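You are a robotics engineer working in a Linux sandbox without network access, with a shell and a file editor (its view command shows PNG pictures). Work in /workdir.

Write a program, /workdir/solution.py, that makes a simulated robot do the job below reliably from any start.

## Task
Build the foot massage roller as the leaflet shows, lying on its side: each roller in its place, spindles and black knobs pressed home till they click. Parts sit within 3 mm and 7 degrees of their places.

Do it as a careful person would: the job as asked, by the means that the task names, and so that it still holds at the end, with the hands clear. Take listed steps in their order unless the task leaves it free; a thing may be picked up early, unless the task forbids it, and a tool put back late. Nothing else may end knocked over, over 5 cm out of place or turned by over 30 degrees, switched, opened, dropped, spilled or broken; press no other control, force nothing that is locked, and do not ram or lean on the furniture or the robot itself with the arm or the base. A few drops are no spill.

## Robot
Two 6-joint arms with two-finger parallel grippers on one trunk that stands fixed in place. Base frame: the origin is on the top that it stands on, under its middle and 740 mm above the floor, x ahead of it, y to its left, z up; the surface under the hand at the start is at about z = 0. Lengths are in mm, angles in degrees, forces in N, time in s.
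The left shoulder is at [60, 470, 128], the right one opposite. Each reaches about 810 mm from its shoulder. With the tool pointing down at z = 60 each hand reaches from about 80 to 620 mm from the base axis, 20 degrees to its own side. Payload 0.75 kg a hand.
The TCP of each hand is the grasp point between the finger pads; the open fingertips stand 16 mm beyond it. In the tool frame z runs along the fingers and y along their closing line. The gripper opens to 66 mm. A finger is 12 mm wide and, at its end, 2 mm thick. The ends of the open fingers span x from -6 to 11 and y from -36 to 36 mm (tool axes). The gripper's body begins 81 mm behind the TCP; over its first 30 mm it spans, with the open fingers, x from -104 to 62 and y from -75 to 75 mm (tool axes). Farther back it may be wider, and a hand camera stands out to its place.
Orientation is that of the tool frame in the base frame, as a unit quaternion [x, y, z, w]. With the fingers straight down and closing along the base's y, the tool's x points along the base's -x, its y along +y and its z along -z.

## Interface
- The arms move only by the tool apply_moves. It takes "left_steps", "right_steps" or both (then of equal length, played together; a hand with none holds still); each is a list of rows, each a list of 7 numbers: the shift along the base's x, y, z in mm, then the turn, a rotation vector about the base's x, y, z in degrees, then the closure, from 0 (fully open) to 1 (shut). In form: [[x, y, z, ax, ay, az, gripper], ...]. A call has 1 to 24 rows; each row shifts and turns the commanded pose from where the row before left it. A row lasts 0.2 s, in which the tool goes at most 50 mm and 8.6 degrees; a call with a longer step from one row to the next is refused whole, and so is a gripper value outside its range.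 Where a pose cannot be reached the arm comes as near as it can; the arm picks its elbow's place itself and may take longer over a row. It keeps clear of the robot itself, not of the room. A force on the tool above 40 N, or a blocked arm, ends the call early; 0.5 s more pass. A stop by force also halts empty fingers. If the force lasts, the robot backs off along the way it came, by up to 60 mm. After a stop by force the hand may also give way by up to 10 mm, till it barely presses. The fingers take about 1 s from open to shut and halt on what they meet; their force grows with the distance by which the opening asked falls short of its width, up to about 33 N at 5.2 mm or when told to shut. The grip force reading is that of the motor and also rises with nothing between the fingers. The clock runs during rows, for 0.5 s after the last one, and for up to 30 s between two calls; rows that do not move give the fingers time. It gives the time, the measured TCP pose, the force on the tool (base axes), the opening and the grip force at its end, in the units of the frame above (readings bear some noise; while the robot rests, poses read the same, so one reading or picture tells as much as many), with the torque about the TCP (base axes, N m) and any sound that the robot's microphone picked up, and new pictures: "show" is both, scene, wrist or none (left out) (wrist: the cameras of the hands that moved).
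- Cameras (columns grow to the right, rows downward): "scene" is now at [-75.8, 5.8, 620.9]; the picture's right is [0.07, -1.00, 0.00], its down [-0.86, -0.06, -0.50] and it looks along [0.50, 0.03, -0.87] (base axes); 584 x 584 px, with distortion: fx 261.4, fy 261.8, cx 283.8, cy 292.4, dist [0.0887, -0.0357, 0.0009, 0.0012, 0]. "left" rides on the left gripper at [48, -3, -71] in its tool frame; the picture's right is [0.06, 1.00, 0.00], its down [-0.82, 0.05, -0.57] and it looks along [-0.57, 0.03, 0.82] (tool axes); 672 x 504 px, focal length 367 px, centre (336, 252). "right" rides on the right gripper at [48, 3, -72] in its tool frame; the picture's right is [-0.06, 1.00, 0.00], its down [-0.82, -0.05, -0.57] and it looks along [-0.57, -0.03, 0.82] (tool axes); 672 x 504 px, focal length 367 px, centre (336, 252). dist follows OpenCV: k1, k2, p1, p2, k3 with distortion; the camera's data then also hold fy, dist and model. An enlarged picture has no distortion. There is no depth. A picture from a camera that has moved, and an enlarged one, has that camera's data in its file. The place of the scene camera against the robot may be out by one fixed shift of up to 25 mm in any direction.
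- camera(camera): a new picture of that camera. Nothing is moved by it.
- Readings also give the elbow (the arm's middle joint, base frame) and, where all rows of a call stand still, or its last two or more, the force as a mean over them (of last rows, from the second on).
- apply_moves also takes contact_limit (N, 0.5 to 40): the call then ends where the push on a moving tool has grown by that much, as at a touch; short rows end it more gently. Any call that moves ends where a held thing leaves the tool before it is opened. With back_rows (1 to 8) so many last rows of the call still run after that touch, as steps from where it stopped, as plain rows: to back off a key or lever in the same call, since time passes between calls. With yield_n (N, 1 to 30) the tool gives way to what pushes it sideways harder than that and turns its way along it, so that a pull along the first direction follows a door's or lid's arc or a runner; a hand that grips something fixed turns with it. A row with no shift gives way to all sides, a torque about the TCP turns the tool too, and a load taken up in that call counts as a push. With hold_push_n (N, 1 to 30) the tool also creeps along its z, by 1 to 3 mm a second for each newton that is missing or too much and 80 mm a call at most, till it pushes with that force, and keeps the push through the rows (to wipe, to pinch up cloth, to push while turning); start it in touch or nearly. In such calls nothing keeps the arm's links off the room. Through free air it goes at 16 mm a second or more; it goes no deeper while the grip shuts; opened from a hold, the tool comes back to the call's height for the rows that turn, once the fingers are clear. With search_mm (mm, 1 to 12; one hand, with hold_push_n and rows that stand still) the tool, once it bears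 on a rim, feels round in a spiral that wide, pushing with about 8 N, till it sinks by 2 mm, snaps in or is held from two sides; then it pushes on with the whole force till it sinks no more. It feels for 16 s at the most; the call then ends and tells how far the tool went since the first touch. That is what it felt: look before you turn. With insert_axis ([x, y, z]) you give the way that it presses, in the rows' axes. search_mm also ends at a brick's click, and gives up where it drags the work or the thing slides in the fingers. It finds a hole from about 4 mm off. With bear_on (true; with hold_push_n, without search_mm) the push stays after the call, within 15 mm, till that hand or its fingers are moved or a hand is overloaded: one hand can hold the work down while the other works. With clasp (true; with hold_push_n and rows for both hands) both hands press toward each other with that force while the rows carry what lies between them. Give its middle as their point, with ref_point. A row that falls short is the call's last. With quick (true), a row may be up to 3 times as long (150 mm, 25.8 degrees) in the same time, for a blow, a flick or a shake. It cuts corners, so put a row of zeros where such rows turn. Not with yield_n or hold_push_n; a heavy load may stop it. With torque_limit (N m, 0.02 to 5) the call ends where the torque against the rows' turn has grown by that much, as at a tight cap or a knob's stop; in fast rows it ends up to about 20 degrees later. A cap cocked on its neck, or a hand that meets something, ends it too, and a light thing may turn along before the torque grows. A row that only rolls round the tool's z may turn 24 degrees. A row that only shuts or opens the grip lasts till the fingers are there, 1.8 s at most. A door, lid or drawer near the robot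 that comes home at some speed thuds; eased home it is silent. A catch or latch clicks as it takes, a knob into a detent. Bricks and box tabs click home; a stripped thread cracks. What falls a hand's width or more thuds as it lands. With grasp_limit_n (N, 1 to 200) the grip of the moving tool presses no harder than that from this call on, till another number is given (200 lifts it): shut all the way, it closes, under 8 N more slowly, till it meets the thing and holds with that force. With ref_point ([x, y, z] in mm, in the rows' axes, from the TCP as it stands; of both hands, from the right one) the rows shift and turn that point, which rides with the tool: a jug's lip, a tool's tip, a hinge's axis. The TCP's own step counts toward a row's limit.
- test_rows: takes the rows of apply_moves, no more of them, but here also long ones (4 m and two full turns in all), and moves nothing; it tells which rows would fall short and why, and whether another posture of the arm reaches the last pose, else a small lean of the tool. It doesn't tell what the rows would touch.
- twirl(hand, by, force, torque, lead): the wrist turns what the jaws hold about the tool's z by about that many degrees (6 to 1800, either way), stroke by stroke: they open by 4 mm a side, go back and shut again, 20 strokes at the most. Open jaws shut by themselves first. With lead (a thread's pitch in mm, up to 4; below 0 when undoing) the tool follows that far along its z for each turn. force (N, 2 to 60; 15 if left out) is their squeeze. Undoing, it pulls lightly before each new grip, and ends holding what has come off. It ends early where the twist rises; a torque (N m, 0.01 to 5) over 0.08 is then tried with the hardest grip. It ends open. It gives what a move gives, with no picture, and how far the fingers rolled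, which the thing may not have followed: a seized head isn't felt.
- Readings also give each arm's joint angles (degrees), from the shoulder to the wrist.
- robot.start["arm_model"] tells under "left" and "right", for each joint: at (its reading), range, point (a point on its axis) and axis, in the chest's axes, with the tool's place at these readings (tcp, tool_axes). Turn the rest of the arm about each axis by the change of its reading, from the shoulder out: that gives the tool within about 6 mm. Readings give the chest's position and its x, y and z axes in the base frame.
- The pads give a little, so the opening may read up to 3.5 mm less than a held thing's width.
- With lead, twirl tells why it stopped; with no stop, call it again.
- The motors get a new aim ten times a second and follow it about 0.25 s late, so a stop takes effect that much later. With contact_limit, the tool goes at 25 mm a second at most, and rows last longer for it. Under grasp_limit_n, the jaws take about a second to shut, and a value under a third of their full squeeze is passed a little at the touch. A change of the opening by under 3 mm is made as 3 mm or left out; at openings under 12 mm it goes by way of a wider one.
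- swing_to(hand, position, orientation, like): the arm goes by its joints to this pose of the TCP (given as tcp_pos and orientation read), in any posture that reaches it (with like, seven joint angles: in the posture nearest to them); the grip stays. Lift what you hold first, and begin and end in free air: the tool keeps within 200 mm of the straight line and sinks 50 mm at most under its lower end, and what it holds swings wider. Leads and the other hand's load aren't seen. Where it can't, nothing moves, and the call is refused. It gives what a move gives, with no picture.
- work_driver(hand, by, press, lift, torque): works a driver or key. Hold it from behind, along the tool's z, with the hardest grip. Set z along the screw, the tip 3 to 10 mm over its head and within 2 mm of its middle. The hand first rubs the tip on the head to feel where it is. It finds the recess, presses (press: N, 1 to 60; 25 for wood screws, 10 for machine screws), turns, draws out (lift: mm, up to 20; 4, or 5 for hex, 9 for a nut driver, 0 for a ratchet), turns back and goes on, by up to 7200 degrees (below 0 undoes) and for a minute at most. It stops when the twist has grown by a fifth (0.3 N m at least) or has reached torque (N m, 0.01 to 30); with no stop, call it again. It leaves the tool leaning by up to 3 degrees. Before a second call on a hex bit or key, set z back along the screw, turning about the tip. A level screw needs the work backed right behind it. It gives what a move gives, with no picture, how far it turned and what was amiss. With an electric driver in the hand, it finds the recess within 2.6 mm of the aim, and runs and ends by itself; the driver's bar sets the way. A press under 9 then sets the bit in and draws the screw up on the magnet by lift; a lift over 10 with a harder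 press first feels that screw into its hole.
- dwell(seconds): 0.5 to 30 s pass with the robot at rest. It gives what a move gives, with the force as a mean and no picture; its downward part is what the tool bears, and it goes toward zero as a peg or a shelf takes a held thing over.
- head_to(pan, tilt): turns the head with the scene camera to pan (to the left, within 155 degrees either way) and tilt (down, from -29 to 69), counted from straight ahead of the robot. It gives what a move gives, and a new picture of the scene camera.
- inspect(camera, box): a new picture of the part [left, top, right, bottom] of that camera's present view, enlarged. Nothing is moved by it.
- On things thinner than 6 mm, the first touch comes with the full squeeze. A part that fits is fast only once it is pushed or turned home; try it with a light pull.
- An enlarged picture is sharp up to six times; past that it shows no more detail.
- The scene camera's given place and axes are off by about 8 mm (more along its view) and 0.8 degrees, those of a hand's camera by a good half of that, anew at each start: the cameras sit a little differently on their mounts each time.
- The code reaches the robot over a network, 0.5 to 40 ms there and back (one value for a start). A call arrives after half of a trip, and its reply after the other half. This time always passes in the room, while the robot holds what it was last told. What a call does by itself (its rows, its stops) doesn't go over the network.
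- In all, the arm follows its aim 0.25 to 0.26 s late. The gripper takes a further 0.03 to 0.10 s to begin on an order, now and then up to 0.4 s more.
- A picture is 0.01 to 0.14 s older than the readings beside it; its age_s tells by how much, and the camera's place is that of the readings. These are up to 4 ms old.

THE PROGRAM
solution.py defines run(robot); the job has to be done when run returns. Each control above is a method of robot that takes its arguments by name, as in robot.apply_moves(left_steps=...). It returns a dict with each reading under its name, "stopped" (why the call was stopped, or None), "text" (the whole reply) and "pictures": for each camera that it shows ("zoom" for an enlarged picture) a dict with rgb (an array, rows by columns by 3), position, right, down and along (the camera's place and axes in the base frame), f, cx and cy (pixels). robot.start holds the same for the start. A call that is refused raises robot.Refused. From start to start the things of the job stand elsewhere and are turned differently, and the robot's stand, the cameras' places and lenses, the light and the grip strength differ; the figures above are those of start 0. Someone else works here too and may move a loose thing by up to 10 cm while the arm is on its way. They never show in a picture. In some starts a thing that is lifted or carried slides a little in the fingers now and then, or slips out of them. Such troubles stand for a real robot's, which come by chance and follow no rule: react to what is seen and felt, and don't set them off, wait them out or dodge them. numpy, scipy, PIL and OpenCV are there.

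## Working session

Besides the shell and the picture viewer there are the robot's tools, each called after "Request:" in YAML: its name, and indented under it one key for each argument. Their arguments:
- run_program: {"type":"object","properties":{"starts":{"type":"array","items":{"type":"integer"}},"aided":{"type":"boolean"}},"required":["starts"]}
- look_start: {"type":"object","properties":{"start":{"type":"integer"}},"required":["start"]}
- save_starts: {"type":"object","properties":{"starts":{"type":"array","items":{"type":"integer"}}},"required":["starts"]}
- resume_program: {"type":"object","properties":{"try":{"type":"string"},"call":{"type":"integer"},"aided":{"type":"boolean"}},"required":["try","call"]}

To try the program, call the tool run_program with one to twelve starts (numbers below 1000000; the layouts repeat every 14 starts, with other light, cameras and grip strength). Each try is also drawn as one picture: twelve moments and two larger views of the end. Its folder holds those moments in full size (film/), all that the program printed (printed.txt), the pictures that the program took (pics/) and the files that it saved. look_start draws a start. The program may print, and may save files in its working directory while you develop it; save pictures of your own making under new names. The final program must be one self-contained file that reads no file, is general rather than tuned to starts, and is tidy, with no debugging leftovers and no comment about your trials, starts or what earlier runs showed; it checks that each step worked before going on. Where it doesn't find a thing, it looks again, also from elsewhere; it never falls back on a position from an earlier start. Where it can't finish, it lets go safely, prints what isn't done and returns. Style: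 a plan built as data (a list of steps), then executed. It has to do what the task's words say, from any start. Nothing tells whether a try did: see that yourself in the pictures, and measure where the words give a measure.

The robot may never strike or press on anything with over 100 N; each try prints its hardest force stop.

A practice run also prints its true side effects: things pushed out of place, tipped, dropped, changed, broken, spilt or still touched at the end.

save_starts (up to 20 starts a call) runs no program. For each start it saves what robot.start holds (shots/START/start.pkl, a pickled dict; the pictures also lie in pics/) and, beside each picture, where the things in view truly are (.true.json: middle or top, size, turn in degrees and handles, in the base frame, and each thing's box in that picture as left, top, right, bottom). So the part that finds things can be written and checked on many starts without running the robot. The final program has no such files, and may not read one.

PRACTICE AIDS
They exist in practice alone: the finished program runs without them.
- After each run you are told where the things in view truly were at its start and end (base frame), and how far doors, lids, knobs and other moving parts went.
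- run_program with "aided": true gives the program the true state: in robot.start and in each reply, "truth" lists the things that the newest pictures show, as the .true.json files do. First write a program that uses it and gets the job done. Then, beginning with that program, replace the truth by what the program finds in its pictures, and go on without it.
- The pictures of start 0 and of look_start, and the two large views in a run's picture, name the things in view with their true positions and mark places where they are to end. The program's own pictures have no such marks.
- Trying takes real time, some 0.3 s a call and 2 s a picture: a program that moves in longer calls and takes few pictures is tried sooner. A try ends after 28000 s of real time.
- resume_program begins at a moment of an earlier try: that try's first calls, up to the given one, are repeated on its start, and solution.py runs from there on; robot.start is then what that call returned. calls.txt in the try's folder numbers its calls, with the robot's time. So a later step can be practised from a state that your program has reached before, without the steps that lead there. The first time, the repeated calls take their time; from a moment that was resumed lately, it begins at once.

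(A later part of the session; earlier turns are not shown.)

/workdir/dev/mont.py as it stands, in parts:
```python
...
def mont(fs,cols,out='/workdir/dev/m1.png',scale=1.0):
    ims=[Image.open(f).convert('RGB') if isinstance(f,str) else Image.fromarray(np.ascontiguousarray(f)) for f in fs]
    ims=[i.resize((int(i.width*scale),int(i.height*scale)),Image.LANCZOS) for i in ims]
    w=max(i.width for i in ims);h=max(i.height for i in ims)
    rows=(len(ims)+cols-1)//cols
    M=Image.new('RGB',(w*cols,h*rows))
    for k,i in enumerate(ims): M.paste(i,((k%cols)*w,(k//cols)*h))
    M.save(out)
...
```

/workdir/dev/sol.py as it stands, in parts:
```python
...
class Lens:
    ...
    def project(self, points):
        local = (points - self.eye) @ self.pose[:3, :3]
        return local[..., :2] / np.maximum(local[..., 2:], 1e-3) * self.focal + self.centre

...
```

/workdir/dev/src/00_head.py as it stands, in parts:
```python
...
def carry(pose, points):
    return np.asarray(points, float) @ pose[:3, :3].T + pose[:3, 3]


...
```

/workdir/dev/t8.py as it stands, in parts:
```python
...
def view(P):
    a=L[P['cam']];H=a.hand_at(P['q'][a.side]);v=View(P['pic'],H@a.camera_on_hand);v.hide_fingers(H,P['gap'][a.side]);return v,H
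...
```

```bash
cd /workdir && cat dev/src/30_arm.py dev/src/50_routes.py
```

```text
# ---------------------------------------------------------------- the arms

UPPER_ARM, FOREARM, WRIST_TO_TCP = np.array([59.55, 0, 300]), 300.0, 199.8
FULL_GAP = 66.0
JOINT_FRICTION = np.array([0.37, 0.62, 0.43, 0.14, 0.15, 0.28]) * DEG  # how far a joint trails its aim
JOINT_SCATTER = np.array([0.10, 0.14, 0.16, 0.11, 0.08, 0.18]) * DEG
JOINT_STIFFNESS = np.array([4, 5, 5, 1, 1, 1]) * 1000 / DEG  # N mm / rad
LAG_TRUST = np.array([0.5, 0.55, 0.6, 0.35, 0.35, 0.45])
JOINT_SETS = [list(joints) for n in range(1, 7) for joints in itertools.combinations(range(6), n)]
# What the readings may be off by: joint zeros, joints giving under weight, the camera's mount, the arm's foot.
ARM_ERRORS = np.r_[np.array([1.5, 1.5, 1.5, 3, 2, 3]) * DEG, np.full(6, 0.25 * DEG), sigmas(5, 0.5), [1.5] * 3]


class Linkage:
    """The geometry of one arm, and the errors of its readings as far as they are known."""

    def __init__(self, side, start):
        self.side, self.inward = side, -1 if side == "left" else 1
        self.shoulder = np.array([60, -470 * self.inward, start["chest position"][2]])
        self.errors = np.zeros(len(ARM_ERRORS))
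        self.picture = start["pictures"][side]
        self.mount = inverse(self.chain(self.angles_read(start))[0]) @ given_pose(self.picture)

    def chain(self, angles):
        """The pose of the TCP as the motors reckon it, and a point on each joint's axis, and the axes."""
        pose, points, axes = np.eye(4), [], []
        links = (self.shoulder, (0, 0, 0), UPPER_ARM, (0, 0, FOREARM), (0, 0, 0), (0, 0, 0))
        for link, axis, angle in zip(links, "zyyzyz", angles):
            pose = pose @ shift(*link) @ turn(axis, angle / DEG)
            points.append(pose[:3, 3])
            axes.append(pose[:3, "xyz".index(axis)])
        return pose @ shift(z=WRIST_TO_TCP), np.array(points), np.array(axes)

    def rates(self, angles, pivot):
        """The twist about the pivot that each joint makes."""
        _, points, axes = self.chain(angles)
        return np.c_[np.cross(axes, pivot - points), axes].T

    def angles_read(self, reply):
        """The joint angles, made finer by the other readings."""
        signs = [self.inward, 1, 1, self.inward, 1, self.inward]
        angles = np.delete(reply[f"{self.side}_joint angles"], 2) * signs * DEG
        tcp, points, _ = self.chain(angles)
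        read = frame(Rotation.from_quat(reply[f"{self.side}_orientation"]).as_matrix(), reply[f"{self.side}_tcp_pos"])
        rates = np.vstack([np.eye(6), self.rates(angles, tcp[:3, 3]), self.rates(angles, points[2])[:3] * (np.arange(6) < 2)])
        misses = np.r_[np.zeros(6), twist_between(tcp, read), reply[f"{self.side}_elbow"] - points[2]]
        noise = np.r_[np.full(6, 0.03 * DEG), sigmas(0.06, 0.04), [0.1] * 3]
        return angles + np.linalg.lstsq(rates / noise[:, None], misses / noise, rcond=None)[0]

    def weight_torques(self, angles):
        tcp, points, axes = self.chain(angles)
        masses = ((0.8, (points[1] + points[2]) / 2, 1), (0.75, (points[2] + points[3]) / 2, 2),
                  (0.75, points[3] + 75 * tcp[:3, 2], 5))
        return sum((axes[:, 1] * (place - points)[:, 0] - axes[:, 0] * (place - points)[:, 1])
                   * (np.arange(6) <= last) * mass * 0.00981 for mass, place, last in masses)

    def bend(self, angles):
        return self.errors[:6] + self.errors[6:12] * self.weight_torques(angles)

    def hand_at(self, angles):
        return shift(*self.errors[18:]) @ self.chain(angles + self.bend(angles))[0] @ FINGERTIP

    @property
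    def camera_on_hand(self):
        return inverse(FINGERTIP) @ self.mount @ screw(self.errors[12:18])

    def camera_rates(self, angles):
        """The twist of the camera, about the origin, that each of the errors makes."""
        joints = self.rates(angles + self.bend(angles), -self.errors[18:])
        camera = self.hand_at(angles) @ self.camera_on_hand
        axes = camera[:3, :3]
        mount = np.block([[axes, np.cross(camera[:3, 3], axes.T).T], [0 * axes, axes]])
        return np.c_[joints, joints * self.weight_torques(angles), mount, np.eye(6, 3)]

    def solve(self, hands):
        """Joint readings for one or many poses of the hand, without the give under weight."""
        tcp = hands @ inverse(FINGERTIP)
        x, y, z = np.moveaxis(tcp[..., :3, 3] - WRIST_TO_TCP * tcp[..., :3, 2] - self.shoulder - self.errors[18:], -1, 0)
        upper, crook = np.linalg.norm(UPPER_ARM), np.arctan2(UPPER_ARM[0], UPPER_ARM[2])
        elbow = np.arccos(np.clip((x * x + y * y + z * z - upper ** 2 - FOREARM ** 2) / (2 * upper * FOREARM), -1, 1))
        lean = np.arctan2(np.hypot(x, y), z) - np.arctan2(FOREARM * np.sin(elbow), upper + FOREARM * np.cos(elbow))
        swing, pitch = np.arctan2(y, x), lean + elbow
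        along = np.stack([np.sin(pitch) * np.cos(swing), np.sin(pitch) * np.sin(swing), np.cos(pitch)], -1)
        side = np.stack([-np.sin(swing), np.cos(swing), 0 * swing], -1)
        rest = np.stack([np.cross(side, along), side, along], -2) @ tcp[..., :3, :3]
        return np.stack([swing, lean - crook, elbow + crook, np.arctan2(rest[..., 1, 2], rest[..., 0, 2]),
                         np.arccos(np.clip(rest[..., 2, 2], -1, 1)),
                         np.arctan2(rest[..., 2, 1], -rest[..., 2, 0])], -1) - self.errors[:6]

    def angles_for(self, hand):
        angles = self.solve(hand)
        return angles - self.errors[6:12] * self.weight_torques(angles)

    def leeway(self, hands):
        """How many degrees the joints have to spare in these poses."""
        swing, lean, elbow, roll, flex, spin = np.moveaxis(self.solve(hands), -1, 0) / DEG
        return np.min([74.5 - swing * self.inward, swing * self.inward + 55, 62 - lean, lean + 90, (elbow - 36) / 4,
                       160 - elbow, 105 - abs(roll), flex - 22, 121 - flex, 166 - abs(spin)], 0)

    def strain(self, hands, slack=0.0):
        """How awkward the poses are for the arm; infinite where they are out of its reach."""
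        swing, _, elbow, roll, flex, spin = np.moveaxis(self.solve(hands), -1, 0) / DEG
        strain = sum(np.maximum(excess, 0) ** 2 for excess in (
            (swing * self.inward - 70) / 5, (70 - elbow) / 16, (elbow - 135) / 15, (abs(roll) - 30) / 50,
            (55 - flex) / 20, (flex - 110) / 10, (abs(spin) - 60) / 90))
        return np.where(self.leeway(hands) + slack > 0, strain, np.inf)

    def forearm_skin(self, hand):
        _, points, axes = self.chain(self.solve(hand) + self.errors[:6])
        line = np.linspace(points[2], points[3], 20)
        return np.vstack([line + axes[2] * aside - [0, 0, 35] for aside in (-30, -15, 0, 15, 30)])


class Arm(Linkage):
    """Moves one arm. Its joints are soft, so it keeps count of how far each trails its aim."""

    def __init__(self, robot, side):
        super().__init__(side, robot.start)
        self.robot, self.lag, self.closure = robot, np.zeros(6), 0.0
        self.load = None  # the thing in the fingers, in the hand's frame
        self.take_readings(robot.start)

    def take_readings(self, reply):
        self.angles = self.angles_read(reply)
        self.gap = reply[f"{self.side}_finger_gap"]
        self.push = reply[f"{self.side}_ft_force"][2]
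        self.heard = reply.get("heard") or ""

    @property
    def hand(self):
        return self.hand_at(self.angles)

    @property
    def aim(self):
        return self.angles + self.lag

    def send(self, aims, **limits):
        """Leads the joints' aims through these angles; a stop on the way is a setback."""
        rows, last = [], self.aim
        for aim in aims:
            size = twist_between(self.chain(last)[0], self.chain(aim)[0]) / sigmas(40, 7)
            pieces = int(max(np.linalg.norm(size[:3]), np.linalg.norm(size[3:]))) + 1
            poses = [self.chain(angles)[0] for angles in np.linspace(last, aim, pieces + 1)]
            rows += [twist_between(a, b) / sigmas(1, 1) for a, b in zip(poses, poses[1:])]
            last = aim
        rows = [[*map(float, row), self.closure] for row in rows + [np.zeros(6)]]
        before = expected = self.angles
        for aim in aims:
            expected = np.clip(expected, aim - JOINT_FRICTION, aim + JOINT_FRICTION)
        for first in range(0, len(rows), 24):
            reply = self.robot.apply_moves(**{f"{self.side}_steps": rows[first:first + 24]}, **limits)
            self.take_readings(reply)
            if reply["stopped"]:
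                self.lag = np.zeros(6)
                raise Setback(f"the {self.side} arm was stopped: {reply['stopped']}")
        trust = 0.8 if abs(self.angles - before).max() > 3 * DEG else LAG_TRUST
        self.lag = last - self.angles + trust * (self.angles - expected)

    def follow(self, hands, **limits):
        path = [self.angles] + [self.angles_for(hand) for hand in hands]
        aims, lag = [], self.lag
        for a, b in zip(path, path[1:]):
            lag = np.where(abs(b - a) > 0.1 * DEG, np.sign(b - a) * JOINT_FRICTION, lag)
            aims.append(b + lag)
        self.send(aims, **limits)

    def line(self, goal, step=20, **limits):
        start = self.hand
        way = twist_between(start, goal)
        count = int(max(np.linalg.norm(way[:3]) / step, np.linalg.norm(way[3:]) / (5 * DEG))) + 1
        hands = np.array([screw(way * (k + 1) / count, start[:3, 3]) @ start for k in range(count)])
        if self.leeway(goal) < min(-2.5, self.leeway(start)):
            raise Setback("that is out of the arm's reach")
        self.follow(hands, **limits)

    def miss(self, goal, point=(0, 0, 0)):
        return twist_between(self.hand @ shift(*point), goal @ shift(*point))

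    def nudge(self, goal, point, tolerance):
        """One small step toward the goal. Each joint that moves adds scatter, so it moves only those worth it."""
        miss = self.miss(goal, point) / tolerance
        rates = self.rates(self.angles + self.errors[:6], carry(self.hand, point)) / tolerance[:, None]

        def outcome(joints):
            used = rates[:, joints]
            turns = np.linalg.solve(used.T @ used + np.eye(len(joints)) / (3 * DEG) ** 2, used.T @ miss)
            reverses = np.sign(turns) * self.lag[joints] < 0.3 * JOINT_FRICTION[joints]
            scatter = used * JOINT_SCATTER[joints] * np.where(reverses, 1.2, 1)
            return ((used @ turns - miss) ** 2).sum() + (scatter ** 2).sum(), joints, turns

        _, joints, turns = min(map(outcome, JOINT_SETS), key=lambda result: result[0])
        aim = self.angles + np.clip(self.lag, -0.6 * JOINT_FRICTION, 0.6 * JOINT_FRICTION)
        aim[joints] = self.angles[joints] + turns + np.sign(turns) * JOINT_FRICTION[joints]
        self.send([aim])

    def settle(self, goal, tolerance, point=(0, 0, 0), tries=14):
        """Brings a point of the hand within tolerance of where the goal puts it."""
        for attempt in range(tries):
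            if np.all(abs(self.miss(goal, point)) < tolerance * (1 + attempt / tries)):
                return
            self.nudge(goal, point, tolerance)

    def grip(self, gap):
        self.closure = float(np.clip(1 - gap / FULL_GAP, 0, 1))
        self.send([self.aim])

    def lens(self):
        lens = Lens(self.picture, self.hand @ self.camera_on_hand)
        lens.hide_fingers(self.hand, self.gap)
        return lens

    def look(self):
        lens = self.lens()
        view = View(self.robot.camera(camera=self.side)["pictures"][self.side], lens.pose)
        view.hidden = lens.hidden
        return view


def pointing(heading, tilt=0.0):
    """A hand that points down, its camera looking along the heading, and tilted that way."""
    return turn("z", heading) @ turn("y", 180 - tilt)


# ---------------------------------------------------------------- keeping clear of things

MAST = np.vstack([grid(span(-50, 50, 1.5), span(-50, 50, 1.5), [60]), grid(span(-150, 30, 1.5), span(-30, 30, 1.5), [700])])
MAST = MAST[(MAST[:, 2] > 60) | (np.hypot(MAST[:, 0], MAST[:, 1]) < 51)]
WIDE, HEADROOM = 18, 18  # margins, sideways and upward, for a hand on its way


class Terrain:
    """The height of whatever stands on the table, on a grid."""
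    CELL, CORNER, SIZE = 2.0, np.array([-450, -800]), (650, 800)

    def __init__(self, skins, floor=0.0):
        points = np.vstack([MAST, *skins])
        self.maps = {0: np.full(self.SIZE, floor, np.float32)}
        np.maximum.at(self.maps[0], self.cells(points), points[:, 2].astype(np.float32))

    def cells(self, points):
        cells = np.round((points[..., :2] - self.CORNER) / self.CELL).astype(int)
        return cells[..., 0].clip(0, self.SIZE[0] - 1), cells[..., 1].clip(0, self.SIZE[1] - 1)

    def overlap(self, points, margin):
        """How far the points have to rise to be above all that is within the margin of them."""
        if margin not in self.maps:
            size = 2 * int(margin / self.CELL) + 1
            self.maps[margin] = cv2.dilate(self.maps[0], cv2.getStructuringElement(cv2.MORPH_ELLIPSE, (size, size)))
        return float((self.maps[margin][self.cells(points)] - points[:, 2]).max())


def moving_skin(arm):
    """Points on the hand and what it holds, in the hand's frame."""
    return np.vstack([hand_skin(arm.gap)] + ([arm.load.skin[::5]] if arm.load else []))


def rise_needed(arm, terrain, hand, skin, headroom=HEADROOM):
    return max(0.0, terrain.overlap(np.vstack([carry(hand, skin), arm.forearm_skin(hand)]), WIDE) + headroom)


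def route(arm, terrain, goal, headroom):
    """Poses from above the hand to above the goal, over and round what is in the way."""
    start, skin = arm.hand, moving_skin(arm)
    first, last = arm.solve(start), arm.solve(goal)
    wrist = [0, 0, -WRIST_TO_TCP] - FINGERTIP[:3, 3]
    a, b = carry(start, wrist), carry(goal, wrist)
    length = np.linalg.norm(b - a)
    count = int(max(length / 22, abs(last - first)[3:].max() / (4 * DEG), abs(last - first)[[0, 5]].sum() / (6 * DEG))) + 2
    shares = np.linspace(0, 1, count)
    turned = [arm.chain(first + (last - first) * share + arm.errors[:6])[0][:3, :3] for share in shares]
    aside = unit(np.cross([0, 0, 1], b - a))
    slack = max(1.0, 0.3 - min(arm.leeway(start), arm.leeway(goal)))
    routes = []
    for bulge in (0, 0.15, -0.15, 0.3, -0.3):
        way = a + np.outer(shares, b - a) + np.outer(np.sin(np.pi * shares).clip(0) ** 0.7, aside * bulge * length)
        hands = np.array([frame(rotation, place - rotation @ wrist) for rotation, place in zip(turned, way)])
        heights = np.array([hand[2, 3] + rise_needed(arm, terrain, hand, skin, headroom) for hand in hands])
        heights = np.minimum(np.maximum.accumulate(heights), np.maximum.accumulate(heights[::-1])[::-1])
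        hands[:, 2, 3] = (heights - 15 * abs(np.arange(count)[:, None] - np.arange(count))).max(1)
        cost = arm.strain(hands, slack).max() + hands[:, 2, 3].max() / 40 + 5 * abs(bulge)
        routes.append((cost, hands))
    cost, hands = min(routes, key=lambda option: option[0])
    return hands if np.isfinite(cost) else None


def travel(arm, terrain, goal, headroom=HEADROOM):
    """Goes straight up as far as needed, across, and straight down to the goal."""
    hands = route(arm, terrain, goal, headroom)
    if hands is None:
        raise Setback(f"the {arm.side} arm finds no way there")
    if hands[0, 2, 3] > arm.hand[2, 3] + 3:
        arm.line(hands[0], 12)
    arm.follow(hands[1:])
    if np.any(abs(arm.miss(hands[-1])) > sigmas(3, 2)):
        arm.line(hands[-1])
    if hands[-1, 2, 3] > goal[2, 3] + 3:
        arm.line(goal, 12)


def park(arm, terrain):
    goal = shift(300, -450 * arm.inward, 245) @ pointing(5 * arm.inward)
    if np.any(abs(arm.miss(goal)) > sigmas(25, 12)):
        travel(arm, terrain, goal)
```

```bash
cd /workdir && cat dev/src/40_survey.py dev/src/60_calibration.py; cat dev/exp/f2.py; cat dev/build.py
```

```text
# ---------------------------------------------------------------- finding the things on the table

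SMALL_PARTS = ["ball roller", "ribbed roller", "studded roller", "spool roller", "knob"]


class SceneCamera:
    """The head's camera, turned to the table for good, and the error of its given pose."""

    def __init__(self, robot):
        self.robot, self.error = robot, np.zeros(6)
        self.whole = robot.head_to(pan=0, tilt=64)["pictures"]["scene"]
        self.given = given_pose(self.whole)

    @property
    def pose(self):
        return screw(self.error, self.given[:3, 3]) @ self.given

    def zoom(self, point, half):
        """An enlarged picture round the point, that many pixels to each side."""
        whole = self.whole
        matrix = np.array([[whole["f"], 0, whole["cx"]], [0, whole["fy"], whole["cy"]], [0, 0, 1]])
        local = carry(inverse(self.pose), [point])
        middle = cv2.projectPoints(local, np.zeros(3), np.zeros(3), matrix, np.array(whole["dist"]))[0].ravel()
        middle = np.clip(middle, half, np.array(whole["rgb"].shape[1::-1]) - half).astype(int)
        box = [int(v) for v in np.r_[middle - half, middle + half]]
        return self.robot.inspect(camera="scene", box=box)["pictures"]["zoom"]

    def close_up(self, thing):
        reach = np.linalg.norm(thing.skin - thing.middle, axis=1).max() + 20
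        half = int(max(50, reach * Lens(self.whole, self.pose).pixels_per_mm(thing.middle)))
        return View(self.zoom(thing.middle, half), self.pose)

    def overview(self):
        """Both halves of the table, joined into one picture."""
        joined = {"f": 560, "cx": 600, "cy": 260, "rgb": np.zeros((620, 1200, 3), np.float32)}
        for y, columns in ((330, slice(0, 600)), (-330, slice(600, 1200))):
            half = self.zoom((130, y, 0), 152)
            scale = joined["f"] / half["f"]
            offset = [joined[key] - 0.5 - scale * (half[key] - 0.5) for key in ("cx", "cy")]
            warped = cv2.warpAffine(balanced(half["rgb"]), np.c_[np.eye(2) * scale, offset], (1200, 620))
            joined["rgb"][:, columns] = warped[:, columns]
        return View(joined, self.pose)


def large_blobs(mask, least):
    """The blobs of a mask that have at least that many pixels."""
    solid = cv2.morphologyEx(np.uint8(mask > 0.5), cv2.MORPH_OPEN, np.ones((3, 3)))
    _, labels, stats, _ = cv2.connectedComponentsWithStats(solid)
    return np.uint8(np.r_[False, stats[1:, cv2.CC_STAT_AREA] >= least][labels])


def hull_of(mask):
    return cv2.approxPolyDP(cv2.convexHull(cv2.findNonZero(mask)), 3, True)[:, 0]


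def leaflet_skin(corners):
    """Points all over the leaflet's stand, which leans back from the side of its outline that is nearest."""
    a, b = min(zip(corners, np.roll(corners, 1, 0)),
               key=lambda side: np.linalg.norm(sum(side)) - 4 * min(np.linalg.norm(side[0] - side[1]), 250))
    back = unit(np.cross([0, 0, 1], b - a))
    back *= np.sign(back @ a)
    along, depth = grid(span(-10, np.linalg.norm(b - a) + 10, 1.3), span(-2, 200, 1.3)).T[..., None]
    return a + along * unit(b - a) + depth * back + np.minimum(depth * 1.8 + 5, 330) * [0, 0, 1]


def open_table(view):
    """The pixels in which parts may be looked for, the corners of the table, and the leaflet."""
    mat = large_blobs(view.masks["mat"], 15000)
    if not mat.any():
        raise Setback("the table is not in sight")
    table, leaflet = np.zeros_like(mat), np.zeros((0, 3))
    paint_hull(table, hull_of(mat), 1)
    table = cv2.erode(table, np.ones((5, 5)))
    paper = large_blobs(view.masks["white"] * (1 - view.masks["pale"]) * table, 600)
    if paper.any():
        paint_hull(table, hull_of(paper), 0, 4)
        leaflet = leaflet_skin(view.at_height(hull_of(paper), 0))
    table[cv2.dilate(large_blobs(view.masks["black"], 1500), np.ones((9, 9))) > 0] = 0
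    paint_hull(table, view.project(np.vstack([ring(58, z, 10)[0] for z in (0, 55)])), 0)
    return table, view.at_height(hull_of(mat), 0), leaflet


def blobs_like(view, table, shape):
    """Where blobs of the shape's colour lie, the thickest first, and which way each stretches."""
    mask = cv2.morphologyEx(np.uint8(view.masks[shape.colour] * table > 0.4), cv2.MORPH_CLOSE, np.ones((3, 3)))
    cv2.drawContours(mask, cv2.findContours(mask, cv2.RETR_EXTERNAL, cv2.CHAIN_APPROX_SIMPLE)[0], -1, 1, -1)
    size = np.sort(shape.high - shape.low)
    pixels = np.argwhere(mask)[:, ::-1]
    points = view.at_height(pixels, size[0] / 2)
    thickness = cv2.distanceTransform(mask, cv2.DIST_L2, 3)[mask > 0] * ((points - view.eye) @ view.pose[:3, 2]) / view.focal
    left = thickness > 0.24 * size[1]
    while left.any():
        middle = deepest = points[np.argmax(thickness * left)]
        for _ in range(1 if size[2] < 100 else 4):
            near = np.linalg.norm(points - middle, axis=1) < 0.6 * size[2]
            middle = points[near].mean(0)
        stretch = np.linalg.eigh(np.cov(points[near, :2].T))[1][:, 1]
        yield middle, np.arctan2(stretch[1], stretch[0]) / DEG
        left &= ~near & (np.linalg.norm(points - deepest, axis=1) > 0.3 * size[2])


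def ways_to_rest(kind, middle, stretch):
    """The poses in which a part may rest there, the usual one first."""
    shape = SHAPES[kind]
    place = shift(*middle[:2]) @ turn("z", stretch)
    if isinstance(shape, Board):
        return [place, place @ turn("z", 180)]
    lying = shift(z=shape.high[0]) @ turn("y", 90) @ shift(z=-shape.height / 2)
    if kind == "spindle":
        return [place @ lying]
    poses = [place] + [place @ turn("z", angle) @ lying for angle in range(0, 180 if shape.bore else 360, 30)]
    return poses if shape.bore else poses + [place @ shift(z=shape.height) @ turn("y", 180)]


def grounded(view, fit, resting):
    """The fit, moved along the line of sight till it is as high and as level as the resting thing."""
    point = [0, 0, resting.shape.height] if resting.upright else resting.shape.middle
    levelled = turn("z", twist_between(resting.pose, fit.thing.pose)[5] / DEG) @ resting.pose
    target = view.at_height(view.project(carry(fit.thing.pose, [point])), carry(levelled, point)[2])[0]
    return fit._replace(thing=resting.at(shift(*(target - carry(levelled, point))) @ levelled))


def identify(view, kind, middle, stretch, others, enough=0.7):
    """The best fit of a part at that place, however it rests."""
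    fits, long = [], np.ptp(SHAPES[kind].skin) > 100
    for pose in ways_to_rest(kind, middle, stretch):
        thing = Thing(kind, pose)
        spread = np.diag(sigmas(15, [0.5, 0.5, 8]) if long else sigmas(4, [0.5, 0.5, 12]))
        fits.append(grounded(view, track(view, thing, spread, others), thing))
        if not long and fits[0].edges > enough:
            break
    return max(fits, key=lambda fit: fit.merit + 0.04 * fit.thing.upright)


def cross_off(view, table, thing):
    for shape, pose in thing.solids:
        paint_hull(table, view.project(carry(pose, shape.skin[::3])), 0, 2)


def find_large(view, table, kind, known, others):
    """Finds a cheek or the rack: where it was, or else anywhere."""
    fits = [track(view, known, on_table(3, 1), others)] if known else []
    if not fits or fits[0].merit < 0.6:
        if known:
            fits.append(track(view, search_colours(view, known, on_table(45, 20), others, 3000), on_table(3, 1), others))
        if not known or len(known.pieces) == 1:
            blobs = itertools.islice(blobs_like(view, table, SHAPES[kind]), 4)
            fits += [identify(view, kind, middle, stretch, others) for middle, stretch in blobs]
    best = max(fits, key=lambda fit: fit.merit, default=None)
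    return best.thing if best and best.merit > 0.45 else None


def spindles_in(view, rack):
    """A fit for each of the rack's slots. Their colour tells little, as the rack is behind them."""
    slots = [Thing("spindle", rack.pose @ slot) for slot in RACK_SLOTS]
    fits = [fit_edges(view, slot, slot, np.diag(sigmas(1.2, 0.7)), [rack]) for slot in slots]
    return [grounded(view, fit, slot)._replace(colour=fit.edges + 0.3) for fit, slot in zip(fits, slots)]


def find_things(view, table, known, wanted):
    """Everything on the table. wanted tells how many loose things of each kind there have to be."""
    found = []
    for kind in ("dark cheek", "pale cheek", "rack"):
        thing = find_large(view, table, kind, one_of(known, kind), found) if wanted[kind] else None
        if thing:
            cross_off(view, table, thing)
            found.append(thing)
    rack = one_of(found, "rack")
    racked = spindles_in(view, rack) if rack and wanted["spindle"] else []
    for fit in racked:
        if fit.merit > 0.55:
            cross_off(view, table, fit.thing)
    for kind in SMALL_PARTS + ["spindle"]:
        missing = wanted[kind]
        blobs = itertools.islice(blobs_like(view, table, SHAPES[kind]), missing + 3 if missing else 0)
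        fits = [identify(view, kind, middle, stretch, found, 0.55) for middle, stretch in blobs]
        if kind == "spindle":
            fits = racked + [fit for fit in fits if fit.merit > 0.6]
        for fit in sorted(fits, key=lambda fit: -fit.merit):
            apart = all(np.linalg.norm(fit.thing.middle - other.middle) > 16 for other in found)
            if missing and apart and fit.merit > 0.45:
                cross_off(view, table, fit.thing)
                found.append(fit.thing)
                missing -= 1
    return found


# ---------------------------------------------------------------- bringing arms and cameras into one frame

Sight = namedtuple("Sight", "arm angles lens owners marks pixels")
SCENE_ERRORS = sigmas(15, 0.8)
PLACE_ERRORS = np.array([30, 30, 10 * DEG])


class Calibration:
    """Finds the errors of the arms and cameras from how they all see the bores and tops of the parts."""

    def __init__(self, arms, scene, things):
        self.arms, self.scene, self.surveyed = arms, scene, list(things)
        self.things, self.sights = list(things), []
        self.priors = np.r_[ARM_ERRORS, ARM_ERRORS, SCENE_ERRORS, np.tile(PLACE_ERRORS, len(things))]
        self.state, self.covariance = np.zeros(len(self.priors)), np.diag(self.priors ** 2)
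        count = len(ARM_ERRORS)
        self.slots = {arms[0]: slice(0, count), arms[1]: slice(count, 2 * count), None: slice(2 * count, 2 * count + 6)}
        self.places = 2 * count + 6 + np.arange(3 * len(things)).reshape(-1, 3)

    def marks_in_sight(self, lens, thing):
        points = carry(thing.pose, thing.shape.marks)
        steep = unit(lens.eye - points)[:, 2] > 0.55
        return lens.shows(points) & steep & thing.upright & (thing.kind != "knob")

    def add(self, view, things, arm=None):
        """Notes where a picture shows the things; tells whether that were enough."""
        owners, marks, pixels = [], [], []
        for index, thing in enumerate(things):
            if self.marks_in_sight(view, thing).any():
                others = things[:index] + things[index + 1:]
                fit = track(view, thing, np.diag(sigmas([2, 2, 2 if arm else 12], 1)), others)
                points = carry(fit.thing.pose, thing.shape.marks)
                shown = self.marks_in_sight(view, fit.thing) & (fit.merit > 0.55) & (fit.share > 0.4)
                shown &= ~rays_blocked(view.eye, points, [solid for other in others for solid in other.solids])
                owners += [index] * shown.sum()
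                marks += list(thing.shape.marks[shown])
                pixels += list(view.project(points[shown]))
        if len(set(owners)) < 2 or len(owners) < 4:
            return False
        self.sights.append(Sight(arm, arm and arm.angles, view, np.array(owners), np.array(marks), np.array(pixels)))
        self.adjust()
        return True

    def misses(self, sight):
        """How far each mark of a sight is from where it is expected, and how that answers the errors."""
        arm, lens = sight.arm, sight.lens
        lens.pose = arm.hand_at(sight.angles) @ arm.camera_on_hand if arm else self.scene.pose
        points = np.array([carry(self.things[i].pose, mark) for i, mark in zip(sight.owners, sight.marks)])
        rates = np.zeros((len(points), 2, len(self.state)))
        rates[..., self.slots[arm]] = -(lens.pixel_rates(points) @ arm.camera_rates(sight.angles) if arm
                                        else lens.pixel_rates(points, lens.eye))
        pivots = np.array([self.things[i].middle for i in sight.owners])
        for row, own, index in zip(rates, lens.pixel_rates(points, pivots), sight.owners):
            row[:, self.places[index]] = own[:, [0, 1, 5]]
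        return sight.pixels - lens.project(points), rates

    def adjust(self):
        for tolerance in (100, 20, 5, 2, 1, 1):
            misses, rates = map(np.concatenate, zip(*map(self.misses, self.sights)))
            weights = np.repeat(1 / (1 + (misses ** 2).sum(1) / tolerance ** 2), 2) / 0.5 ** 2
            rates = rates.reshape(len(weights), -1)
            self.covariance = np.linalg.inv(rates.T @ (rates * weights[:, None]) + np.diag(self.priors ** -2))
            self.state = self.state + self.covariance @ (rates.T @ (weights * misses.ravel()) - self.state / self.priors ** 2)
            for arm in self.arms:
                arm.errors = self.state[self.slots[arm]]
            self.scene.error = self.state[self.slots[None]]
            self.things = [thing.at(screw(np.r_[x, y, 0, 0, 0, angle], thing.middle) @ thing.pose)
                           for thing, (x, y, angle) in zip(self.surveyed, self.state[self.places])]

    def doubt(self, arm, angles, pivot):
        """The covariance of the twist, about the pivot, between the arm's camera and the dark cheek."""
        rates = np.zeros((6, len(self.state)))
        rates[:, self.slots[arm]] = about(arm.camera_rates(angles), np.zeros(3), pivot)
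        rates[:, self.places[0]] = -about(np.eye(6)[:, [0, 1, 5]], self.things[0].middle, pivot)
        return rates @ self.covariance @ rates.T + np.diag(sigmas(1, 0.15) ** 2)

    def look(self, arm):
        view = arm.look()
        near = [thing for thing in self.things if np.linalg.norm(thing.middle - view.eye) < 520]
        if not near:
            return False
        origin = shift(*np.mean([thing.middle for thing in near], 0))
        group = Thing("knob", origin, [(shape, inverse(origin) @ pose) for thing in near for shape, pose in thing.solids])
        spread = 1.3 * np.linalg.cholesky(self.doubt(arm, arm.angles, group.middle))
        group = track(view, search_colours(view, group, spread, (), 4000), spread / 4).thing
        return self.add(view, [thing.at(group.pose @ inverse(origin) @ thing.pose) for thing in self.things], arm)

    def viewpoints(self, arm, terrain, headroom, random):
        """Poses of the hand from which a picture would tell most, the best first."""
        lens, skin, options = arm.lens(), hand_skin(arm.gap), []
        for _ in range(400):
            target = self.things[0 if random.random() < 0.5 else random.integers(len(self.things))].middle
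            bearing = np.arctan2(*(target - arm.shoulder)[1::-1]) / DEG
            hand = pointing(bearing + random.uniform(-130, 130), random.uniform(-15, 45))
            hand = shift(*(target - hand[:3, :3] @ (np.array([-0.3, 0, 1]) * random.uniform(70, 260)))) @ hand
            if arm.leeway(hand) < 3 or rise_needed(arm, terrain, hand, skin, headroom):
                continue
            lens.pose = hand @ arm.camera_on_hand
            points = np.vstack([carry(thing.pose, thing.shape.marks)[self.marks_in_sight(lens, thing)] for thing in self.things])
            if len(points) >= 6:
                rates = lens.pixel_rates(points, target).reshape(-1, 6)
                gain = np.linalg.slogdet(np.eye(6) + rates.T @ rates @ self.doubt(arm, arm.solve(hand), target))[1]
                options.append((gain - 0.3 * arm.strain(hand), hand))
        return [hand for _, hand in sorted(options, key=lambda option: -option[0])]

    def run(self, leaflet, pictures=10):
        random = np.random.default_rng(0)
        for arm in self.arms:
            taken = 0
            for _ in range(2 * pictures):
                floor, headroom = (140, 45) if taken < 2 else (40, 30)
                terrain = Terrain([leaflet] + [thing.skin for thing in self.things], floor)
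                hands = (hand for hand in self.viewpoints(arm, terrain, headroom, random)
                         if route(arm, terrain, hand, headroom) is not None)
                hand = next(hands, None)
                if hand is not None:
                    travel(arm, terrain, hand, headroom)
                    taken += self.look(arm)
                if taken == pictures:
                    break
            park(arm, terrain)
            if taken < pictures / 2:
                raise Setback(f"the {arm.side} hand's camera does not make out the parts")



def run(robot):
    import pickle,time
    np.set_printoptions(precision=2,suppress=True,linewidth=200)
    arms=[Arm(robot,s) for s in ('left','right')]
    for a in arms: park(a,Terrain([],150))
    c=SceneCamera(robot)
    W={"dark cheek":1,"pale cheek":1,"rack":1,"spindle":4,"ball roller":3,"ribbed roller":3,"studded roller":3,"spool roller":2,"knob":4}
    v=c.overview();table,corners,leaf=open_table(v);T=find_things(v,table,[],W)
    print(len(T),[t.kind for t in T if not t.upright])
    C=Calibration(arms,c,T);C.add(v,T)
    look=C.look
    def spy(arm):
        r=look(arm);print(arm.side,r,len(C.sights[-1].owners),end=' | ');return r
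    C.look=spy
    C.run(leaf)
    m=np.concatenate([C.misses(s)[0] for s in C.sights]);print('\nres',np.percentile(np.linalg.norm(m,axis=1),[50,90,99]),time.process_time())
    for a in arms: print(a.errors/np.r_[[DEG]*12,sigmas(1,1),1,1,1])
    v=c.overview();table,corners,leaf=open_table(v);T=find_things(v,table,C.things,W)
    print(len(T),[t.kind for t in T if not t.upright],[carry(t.pose,[0,-3.5*('cheek' in t.kind),0])[:2] for t in T[:2]])
    pickle.dump(dict(start=robot.start,errors=[a.errors for a in arms],scene=c.error,things=[(t.kind,t.pose) for t in T],leaf=leaf,corners=corners,
        sights=[(s.arm and s.arm.side,s.angles,s.owners,s.marks,s.pixels,s.lens.focal,s.lens.centre) for s in C.sights],cal=[(t.kind,t.pose) for t in C.things]),open('log.pkl','wb'))
import glob,sys
src=''.join(open(f).read() for f in sorted(glob.glob('/workdir/dev/src/*.py'))).rstrip('\n')+'\n'
open('/workdir/dev/sol.py','w').write(src)
if len(sys.argv)>1:
    extra=''.join(open(f).read() for f in sys.argv[1:] if f!='final')
    open('/workdir/solution.py','w').write(src+extra)
print(src.count('\n'),'lines')
```

```bash
cd /workdir && cat dev/t8.py; cat dev/dbg.py; cat dev/mont.py; cat dev/t3.py; ls runs dev dev/exp
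```

```text
from dbg import *
CAL={'left':np.array([0.08,0.27,0.14,0.02,-0.47,0.04,0,-0.02,-0.12,-0.31,0.04,0,-4.5,0.73,7.7,-0.11,-0.02,-0.02,-3.13,0.1,0.25]),
 'right':np.array([0.2,0.35,-0.01,-0.5,-0.19,-1.04,0,0,-0.03,-0.08,-0.31,0,1.,1.14,-7.15,0.32,-0.06,-0.18,-0.09,0,-0.19])}
st=pickle.load(open('/workdir/shots/5/start.pkl','rb'));L={}
for h in CAL:
    L[h]=a=Linkage(h,st);c=CAL[h];a.errors=np.r_[c[:12]*DEG,a.mount[:3,:3].T@c[12:15],c[15:18]*DEG,c[18:]]
def view(P):
    a=L[P['cam']];H=a.hand_at(P['q'][a.side]);v=View(P['pic'],H@a.camera_on_hand);v.hide_fingers(H,P['gap'][a.side]);return v,H
def crop(v,T,sc,half):
    im=draw(v,T,sc,gamma=0.6);u=(v.project(T[0].middle)*sc).astype(int);h=half
    im=np.pad(im,((h,h),(h,h),(0,0)));return im[u[1]:u[1]+2*h,u[0]:u[0]+2*h]
if __name__=='__main__':
    log,P=pickle.load(open('/workdir/runs/023_start5/log.pkl','rb'));ims=[];ims2=[]
    for i,(k,xy) in enumerate((('ball roller',[194.09,213.65]),('ribbed roller',[126.08,187.49]),('studded roller',[205.43,-296.19]),('spool roller',[222.04,-355.02]),('spool roller',[222.04,-355.02]),('knob',[253,-191]))):
        v,H=view(P[3*i]);t=Thing(k,shift(*xy));r=track(v,t,on_table(3,0));print(k,'hover',r.thing.pose[:3,3]-t.pose[:3,3],np.array(r[1:]));ims2.append(crop(v,[r.thing],3,160))
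        t=r.thing;v,H=view(P[3*i+1]);held=inverse(H)@t.pose
        for j in(1,2):
            v,H=view(P[3*i+j]);t=Thing(k,H@held);r=track(v,t,np.diag(sigmas(2,4)));print('   held',twist_between(held,inverse(H)@r.thing.pose)/sigmas(1,1),carry(inverse(H),r.thing.middle),np.array(r[1:]))
        ims.append(crop(v,[r.thing],2,290))
    mont(ims,3);mont(ims2,6,'m2.png')
import sys; sys.path.insert(0,'/workdir/dev')
import pickle,glob,time
from sol import *
from mont import mont
np.set_printoptions(precision=2,suppress=True,linewidth=200)
COLS=dict(mat=(40,60,110),green=(0,220,0),red=(255,0,0),dark=(150,70,160),pale=(255,230,60),black=(0,255,255),white=(255,255,255))
def classes(v):
    im=sum(v.masks[k][...,None]*np.array(c) for k,c in COLS.items())
    return np.clip(im*np.where(v.hidden[...,None],0.5,1),0,255).astype(np.uint8)
def draw(v,things,scale=1,others=(),gamma=0.8):
    im=(255*np.clip(v.image/255,0,1)**gamma).astype(np.uint8)
    im[v.hidden>0]=im[v.hidden>0]*0.7+np.array([40,0,40])
    im=cv2.resize(im,None,fx=scale,fy=scale,interpolation=cv2.INTER_CUBIC)
    for t in things:
        o=outline_of(t,v,[x for x in list(things)+list(others) if x is not t])
        for u,r in zip(v.project(o.points),o.rim):
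            x,y=np.round((u+.5)*scale-.5).astype(int)
            if 0<=x<im.shape[1] and 0<=y<im.shape[0]: im[y,x]=(0,255,0) if r else (0,255,255)
    return im

def spy(mod):
    f=mod.fit_edges;mod.LOG=[]
    def g(*a):
        r=f(*a);mod.LOG.append(r);return r
    mod.fit_edges=g
def best_of(mod,T):
    return ' '.join(f"{t.kind[:4]}:{r.edges:.2f}/{r.colour:.2f}" for t in T for r in mod.LOG if r.thing is t)
import json
def truth(layout):
    T={}
    for f in glob.glob(f'/workdir/shots/{layout%14}/pics/*.true.json'):
        for t in json.load(open(f))['things']:
            k={'wooden spindle':'spindle','end knob':'knob'}.get(t['name'],t['name']);c=t['centre']
            P=shift(c[0],c[1],t['foot_top_z'][0])@turn('z',t['yaw'])
            if 'cheek' in k: P=P@shift(0,3.5,0)
            if k in SHAPES: T[tuple(c)]=Thing(k,P)
    return list(T.values())
import sys
from PIL import Image
import numpy as np
def mont(fs,cols,out='/workdir/dev/m1.png',scale=1.0):
    ims=[Image.open(f).convert('RGB') if isinstance(f,str) else Image.fromarray(np.ascontiguousarray(f)) for f in fs]
    ims=[i.resize((int(i.width*scale),int(i.height*scale)),Image.LANCZOS) for i in ims]
    w=max(i.width for i in ims);h=max(i.height for i in ims)
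    rows=(len(ims)+cols-1)//cols
    M=Image.new('RGB',(w*cols,h*rows))
    for k,i in enumerate(ims): M.paste(i,((k%cols)*w,(k//cols)*h))
    M.save(out)
if __name__=='__main__':
    mont(sys.argv[3:],int(sys.argv[1]),scale=float(sys.argv[2]))
from dbg import *
class Fake(SceneCamera):
    def __init__(s,whole,P): s.error=np.zeros(6);s.whole=whole;s.given=given_pose(whole);s.P=list(P)
    def zoom(s,p,h): return s.P[0 if p[1]>0 else 1]
W={"dark cheek":1,"pale cheek":1,"rack":1,"spindle":4,"ball roller":3,"ribbed roller":3,"studded roller":3,"spool roller":2,"knob":4}
import sol;spy(sol);ims=[]
for f in sorted(glob.glob('/workdir/runs/024_*/log.pkl')):
    st,whole,P=pickle.load(open(f,'rb'));t=time.time()
    v=Fake(whole,P).overview();table,_,leaf=open_table(v);t0=table.copy()
    T=find_things(v,table,None,None,None,W)
    print(f,len(T),round(time.time()-t,1),[(x.kind[:4],round(x.pose[2,2])) for x in T if x.pose[2,2]<.9],leaf[[0,-1]].round() if len(leaf) else None)
    print(best_of(sol,T));im=draw(v,T);im[t0==0]//=2;ims.append(im)
mont(ims,2,scale=0.8)
dev:
ba0.py
ba1.py
ba2.py
build.py
col.pkl
dbg.py
exp
fr1.py
fr2.py
geo0.py
kin0.py
kin1.py
m1.png
m2.png
meas1.py
mont.py
obs.pkl
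plot.py
sol.py
src
t1.py
t2.py
t3.py
t4.py
t5.py
t6.py
t7.py
t8.py
x.pkl
x0.py

dev/exp:
base.py
e1.py
e2.py
e3.py
e4.py
e5.py
f1.py
f2.py

runs:
002_start5
003_start5
004_start12
004_start5
005_start5
006_start5
007_start5
008_start5
009_start5
010_start14
010_start15
010_start16
010_start17
010_start18
010_start20
010_start21
010_start22
010_start24
010_start25
010_start26
010_start27
011_start5
012_start5
013_start14
014_start5
015_start5
016_start5
017_start5
018_start5
019_start5
020_start5
021_start4
022_start5
023_start5
024_start0
024_start1
024_start10
024_start13
024_start2
024_start3
024_start4
025_start0
025_start13
```

View /workdir/start0/pics/000_scene.png

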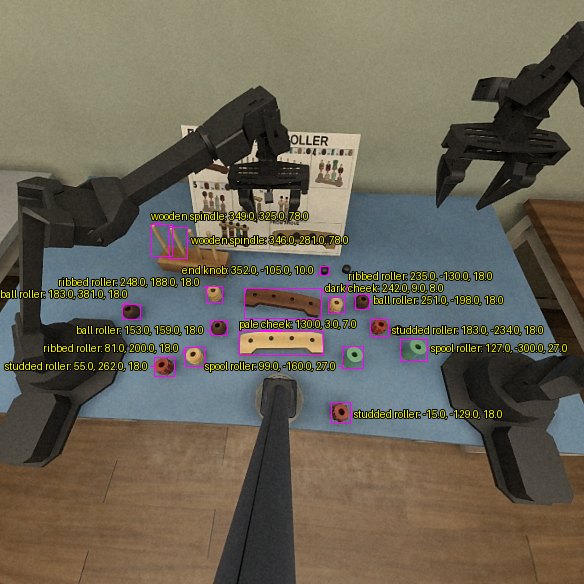

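```bash
cd /workdir/dev && python3 build.py && cat > t9.py <<'E'
from t8 import *
log,P=pickle.load(open('/workdir/runs/023_start5/log.pkl','rb'));ims=[]
for i in (2,4,5):
  for j in (0,2):
    v,H=view(P[3*i+j])
    im=(255*np.clip(v.image/255,0,1)**0.55).astype(np.uint8)
    if j==0:
        xy={2:[205.43,-296.19],4:[222.04,-355.02],5:[253,-191]}[i]
        u=v.project(np.array([*xy,15.])).astype(int);h=65;sc=4
    else:
        u=v.project(carry(H,[0,0,-8.])).astype(int);h=130;sc=2
    im=np.pad(im,((h,h),(h,h),(0,0)))[u[1]:u[1]+2*h,u[0]:u[0]+2*h]
    ims.append(cv2.resize(im,None,fx=sc,fy=sc,interpolation=cv2.INTER_CUBIC))
mont(ims[0::2]+ims[1::2],3)
E
python3 t9.py
```

```text
1133 lines
```

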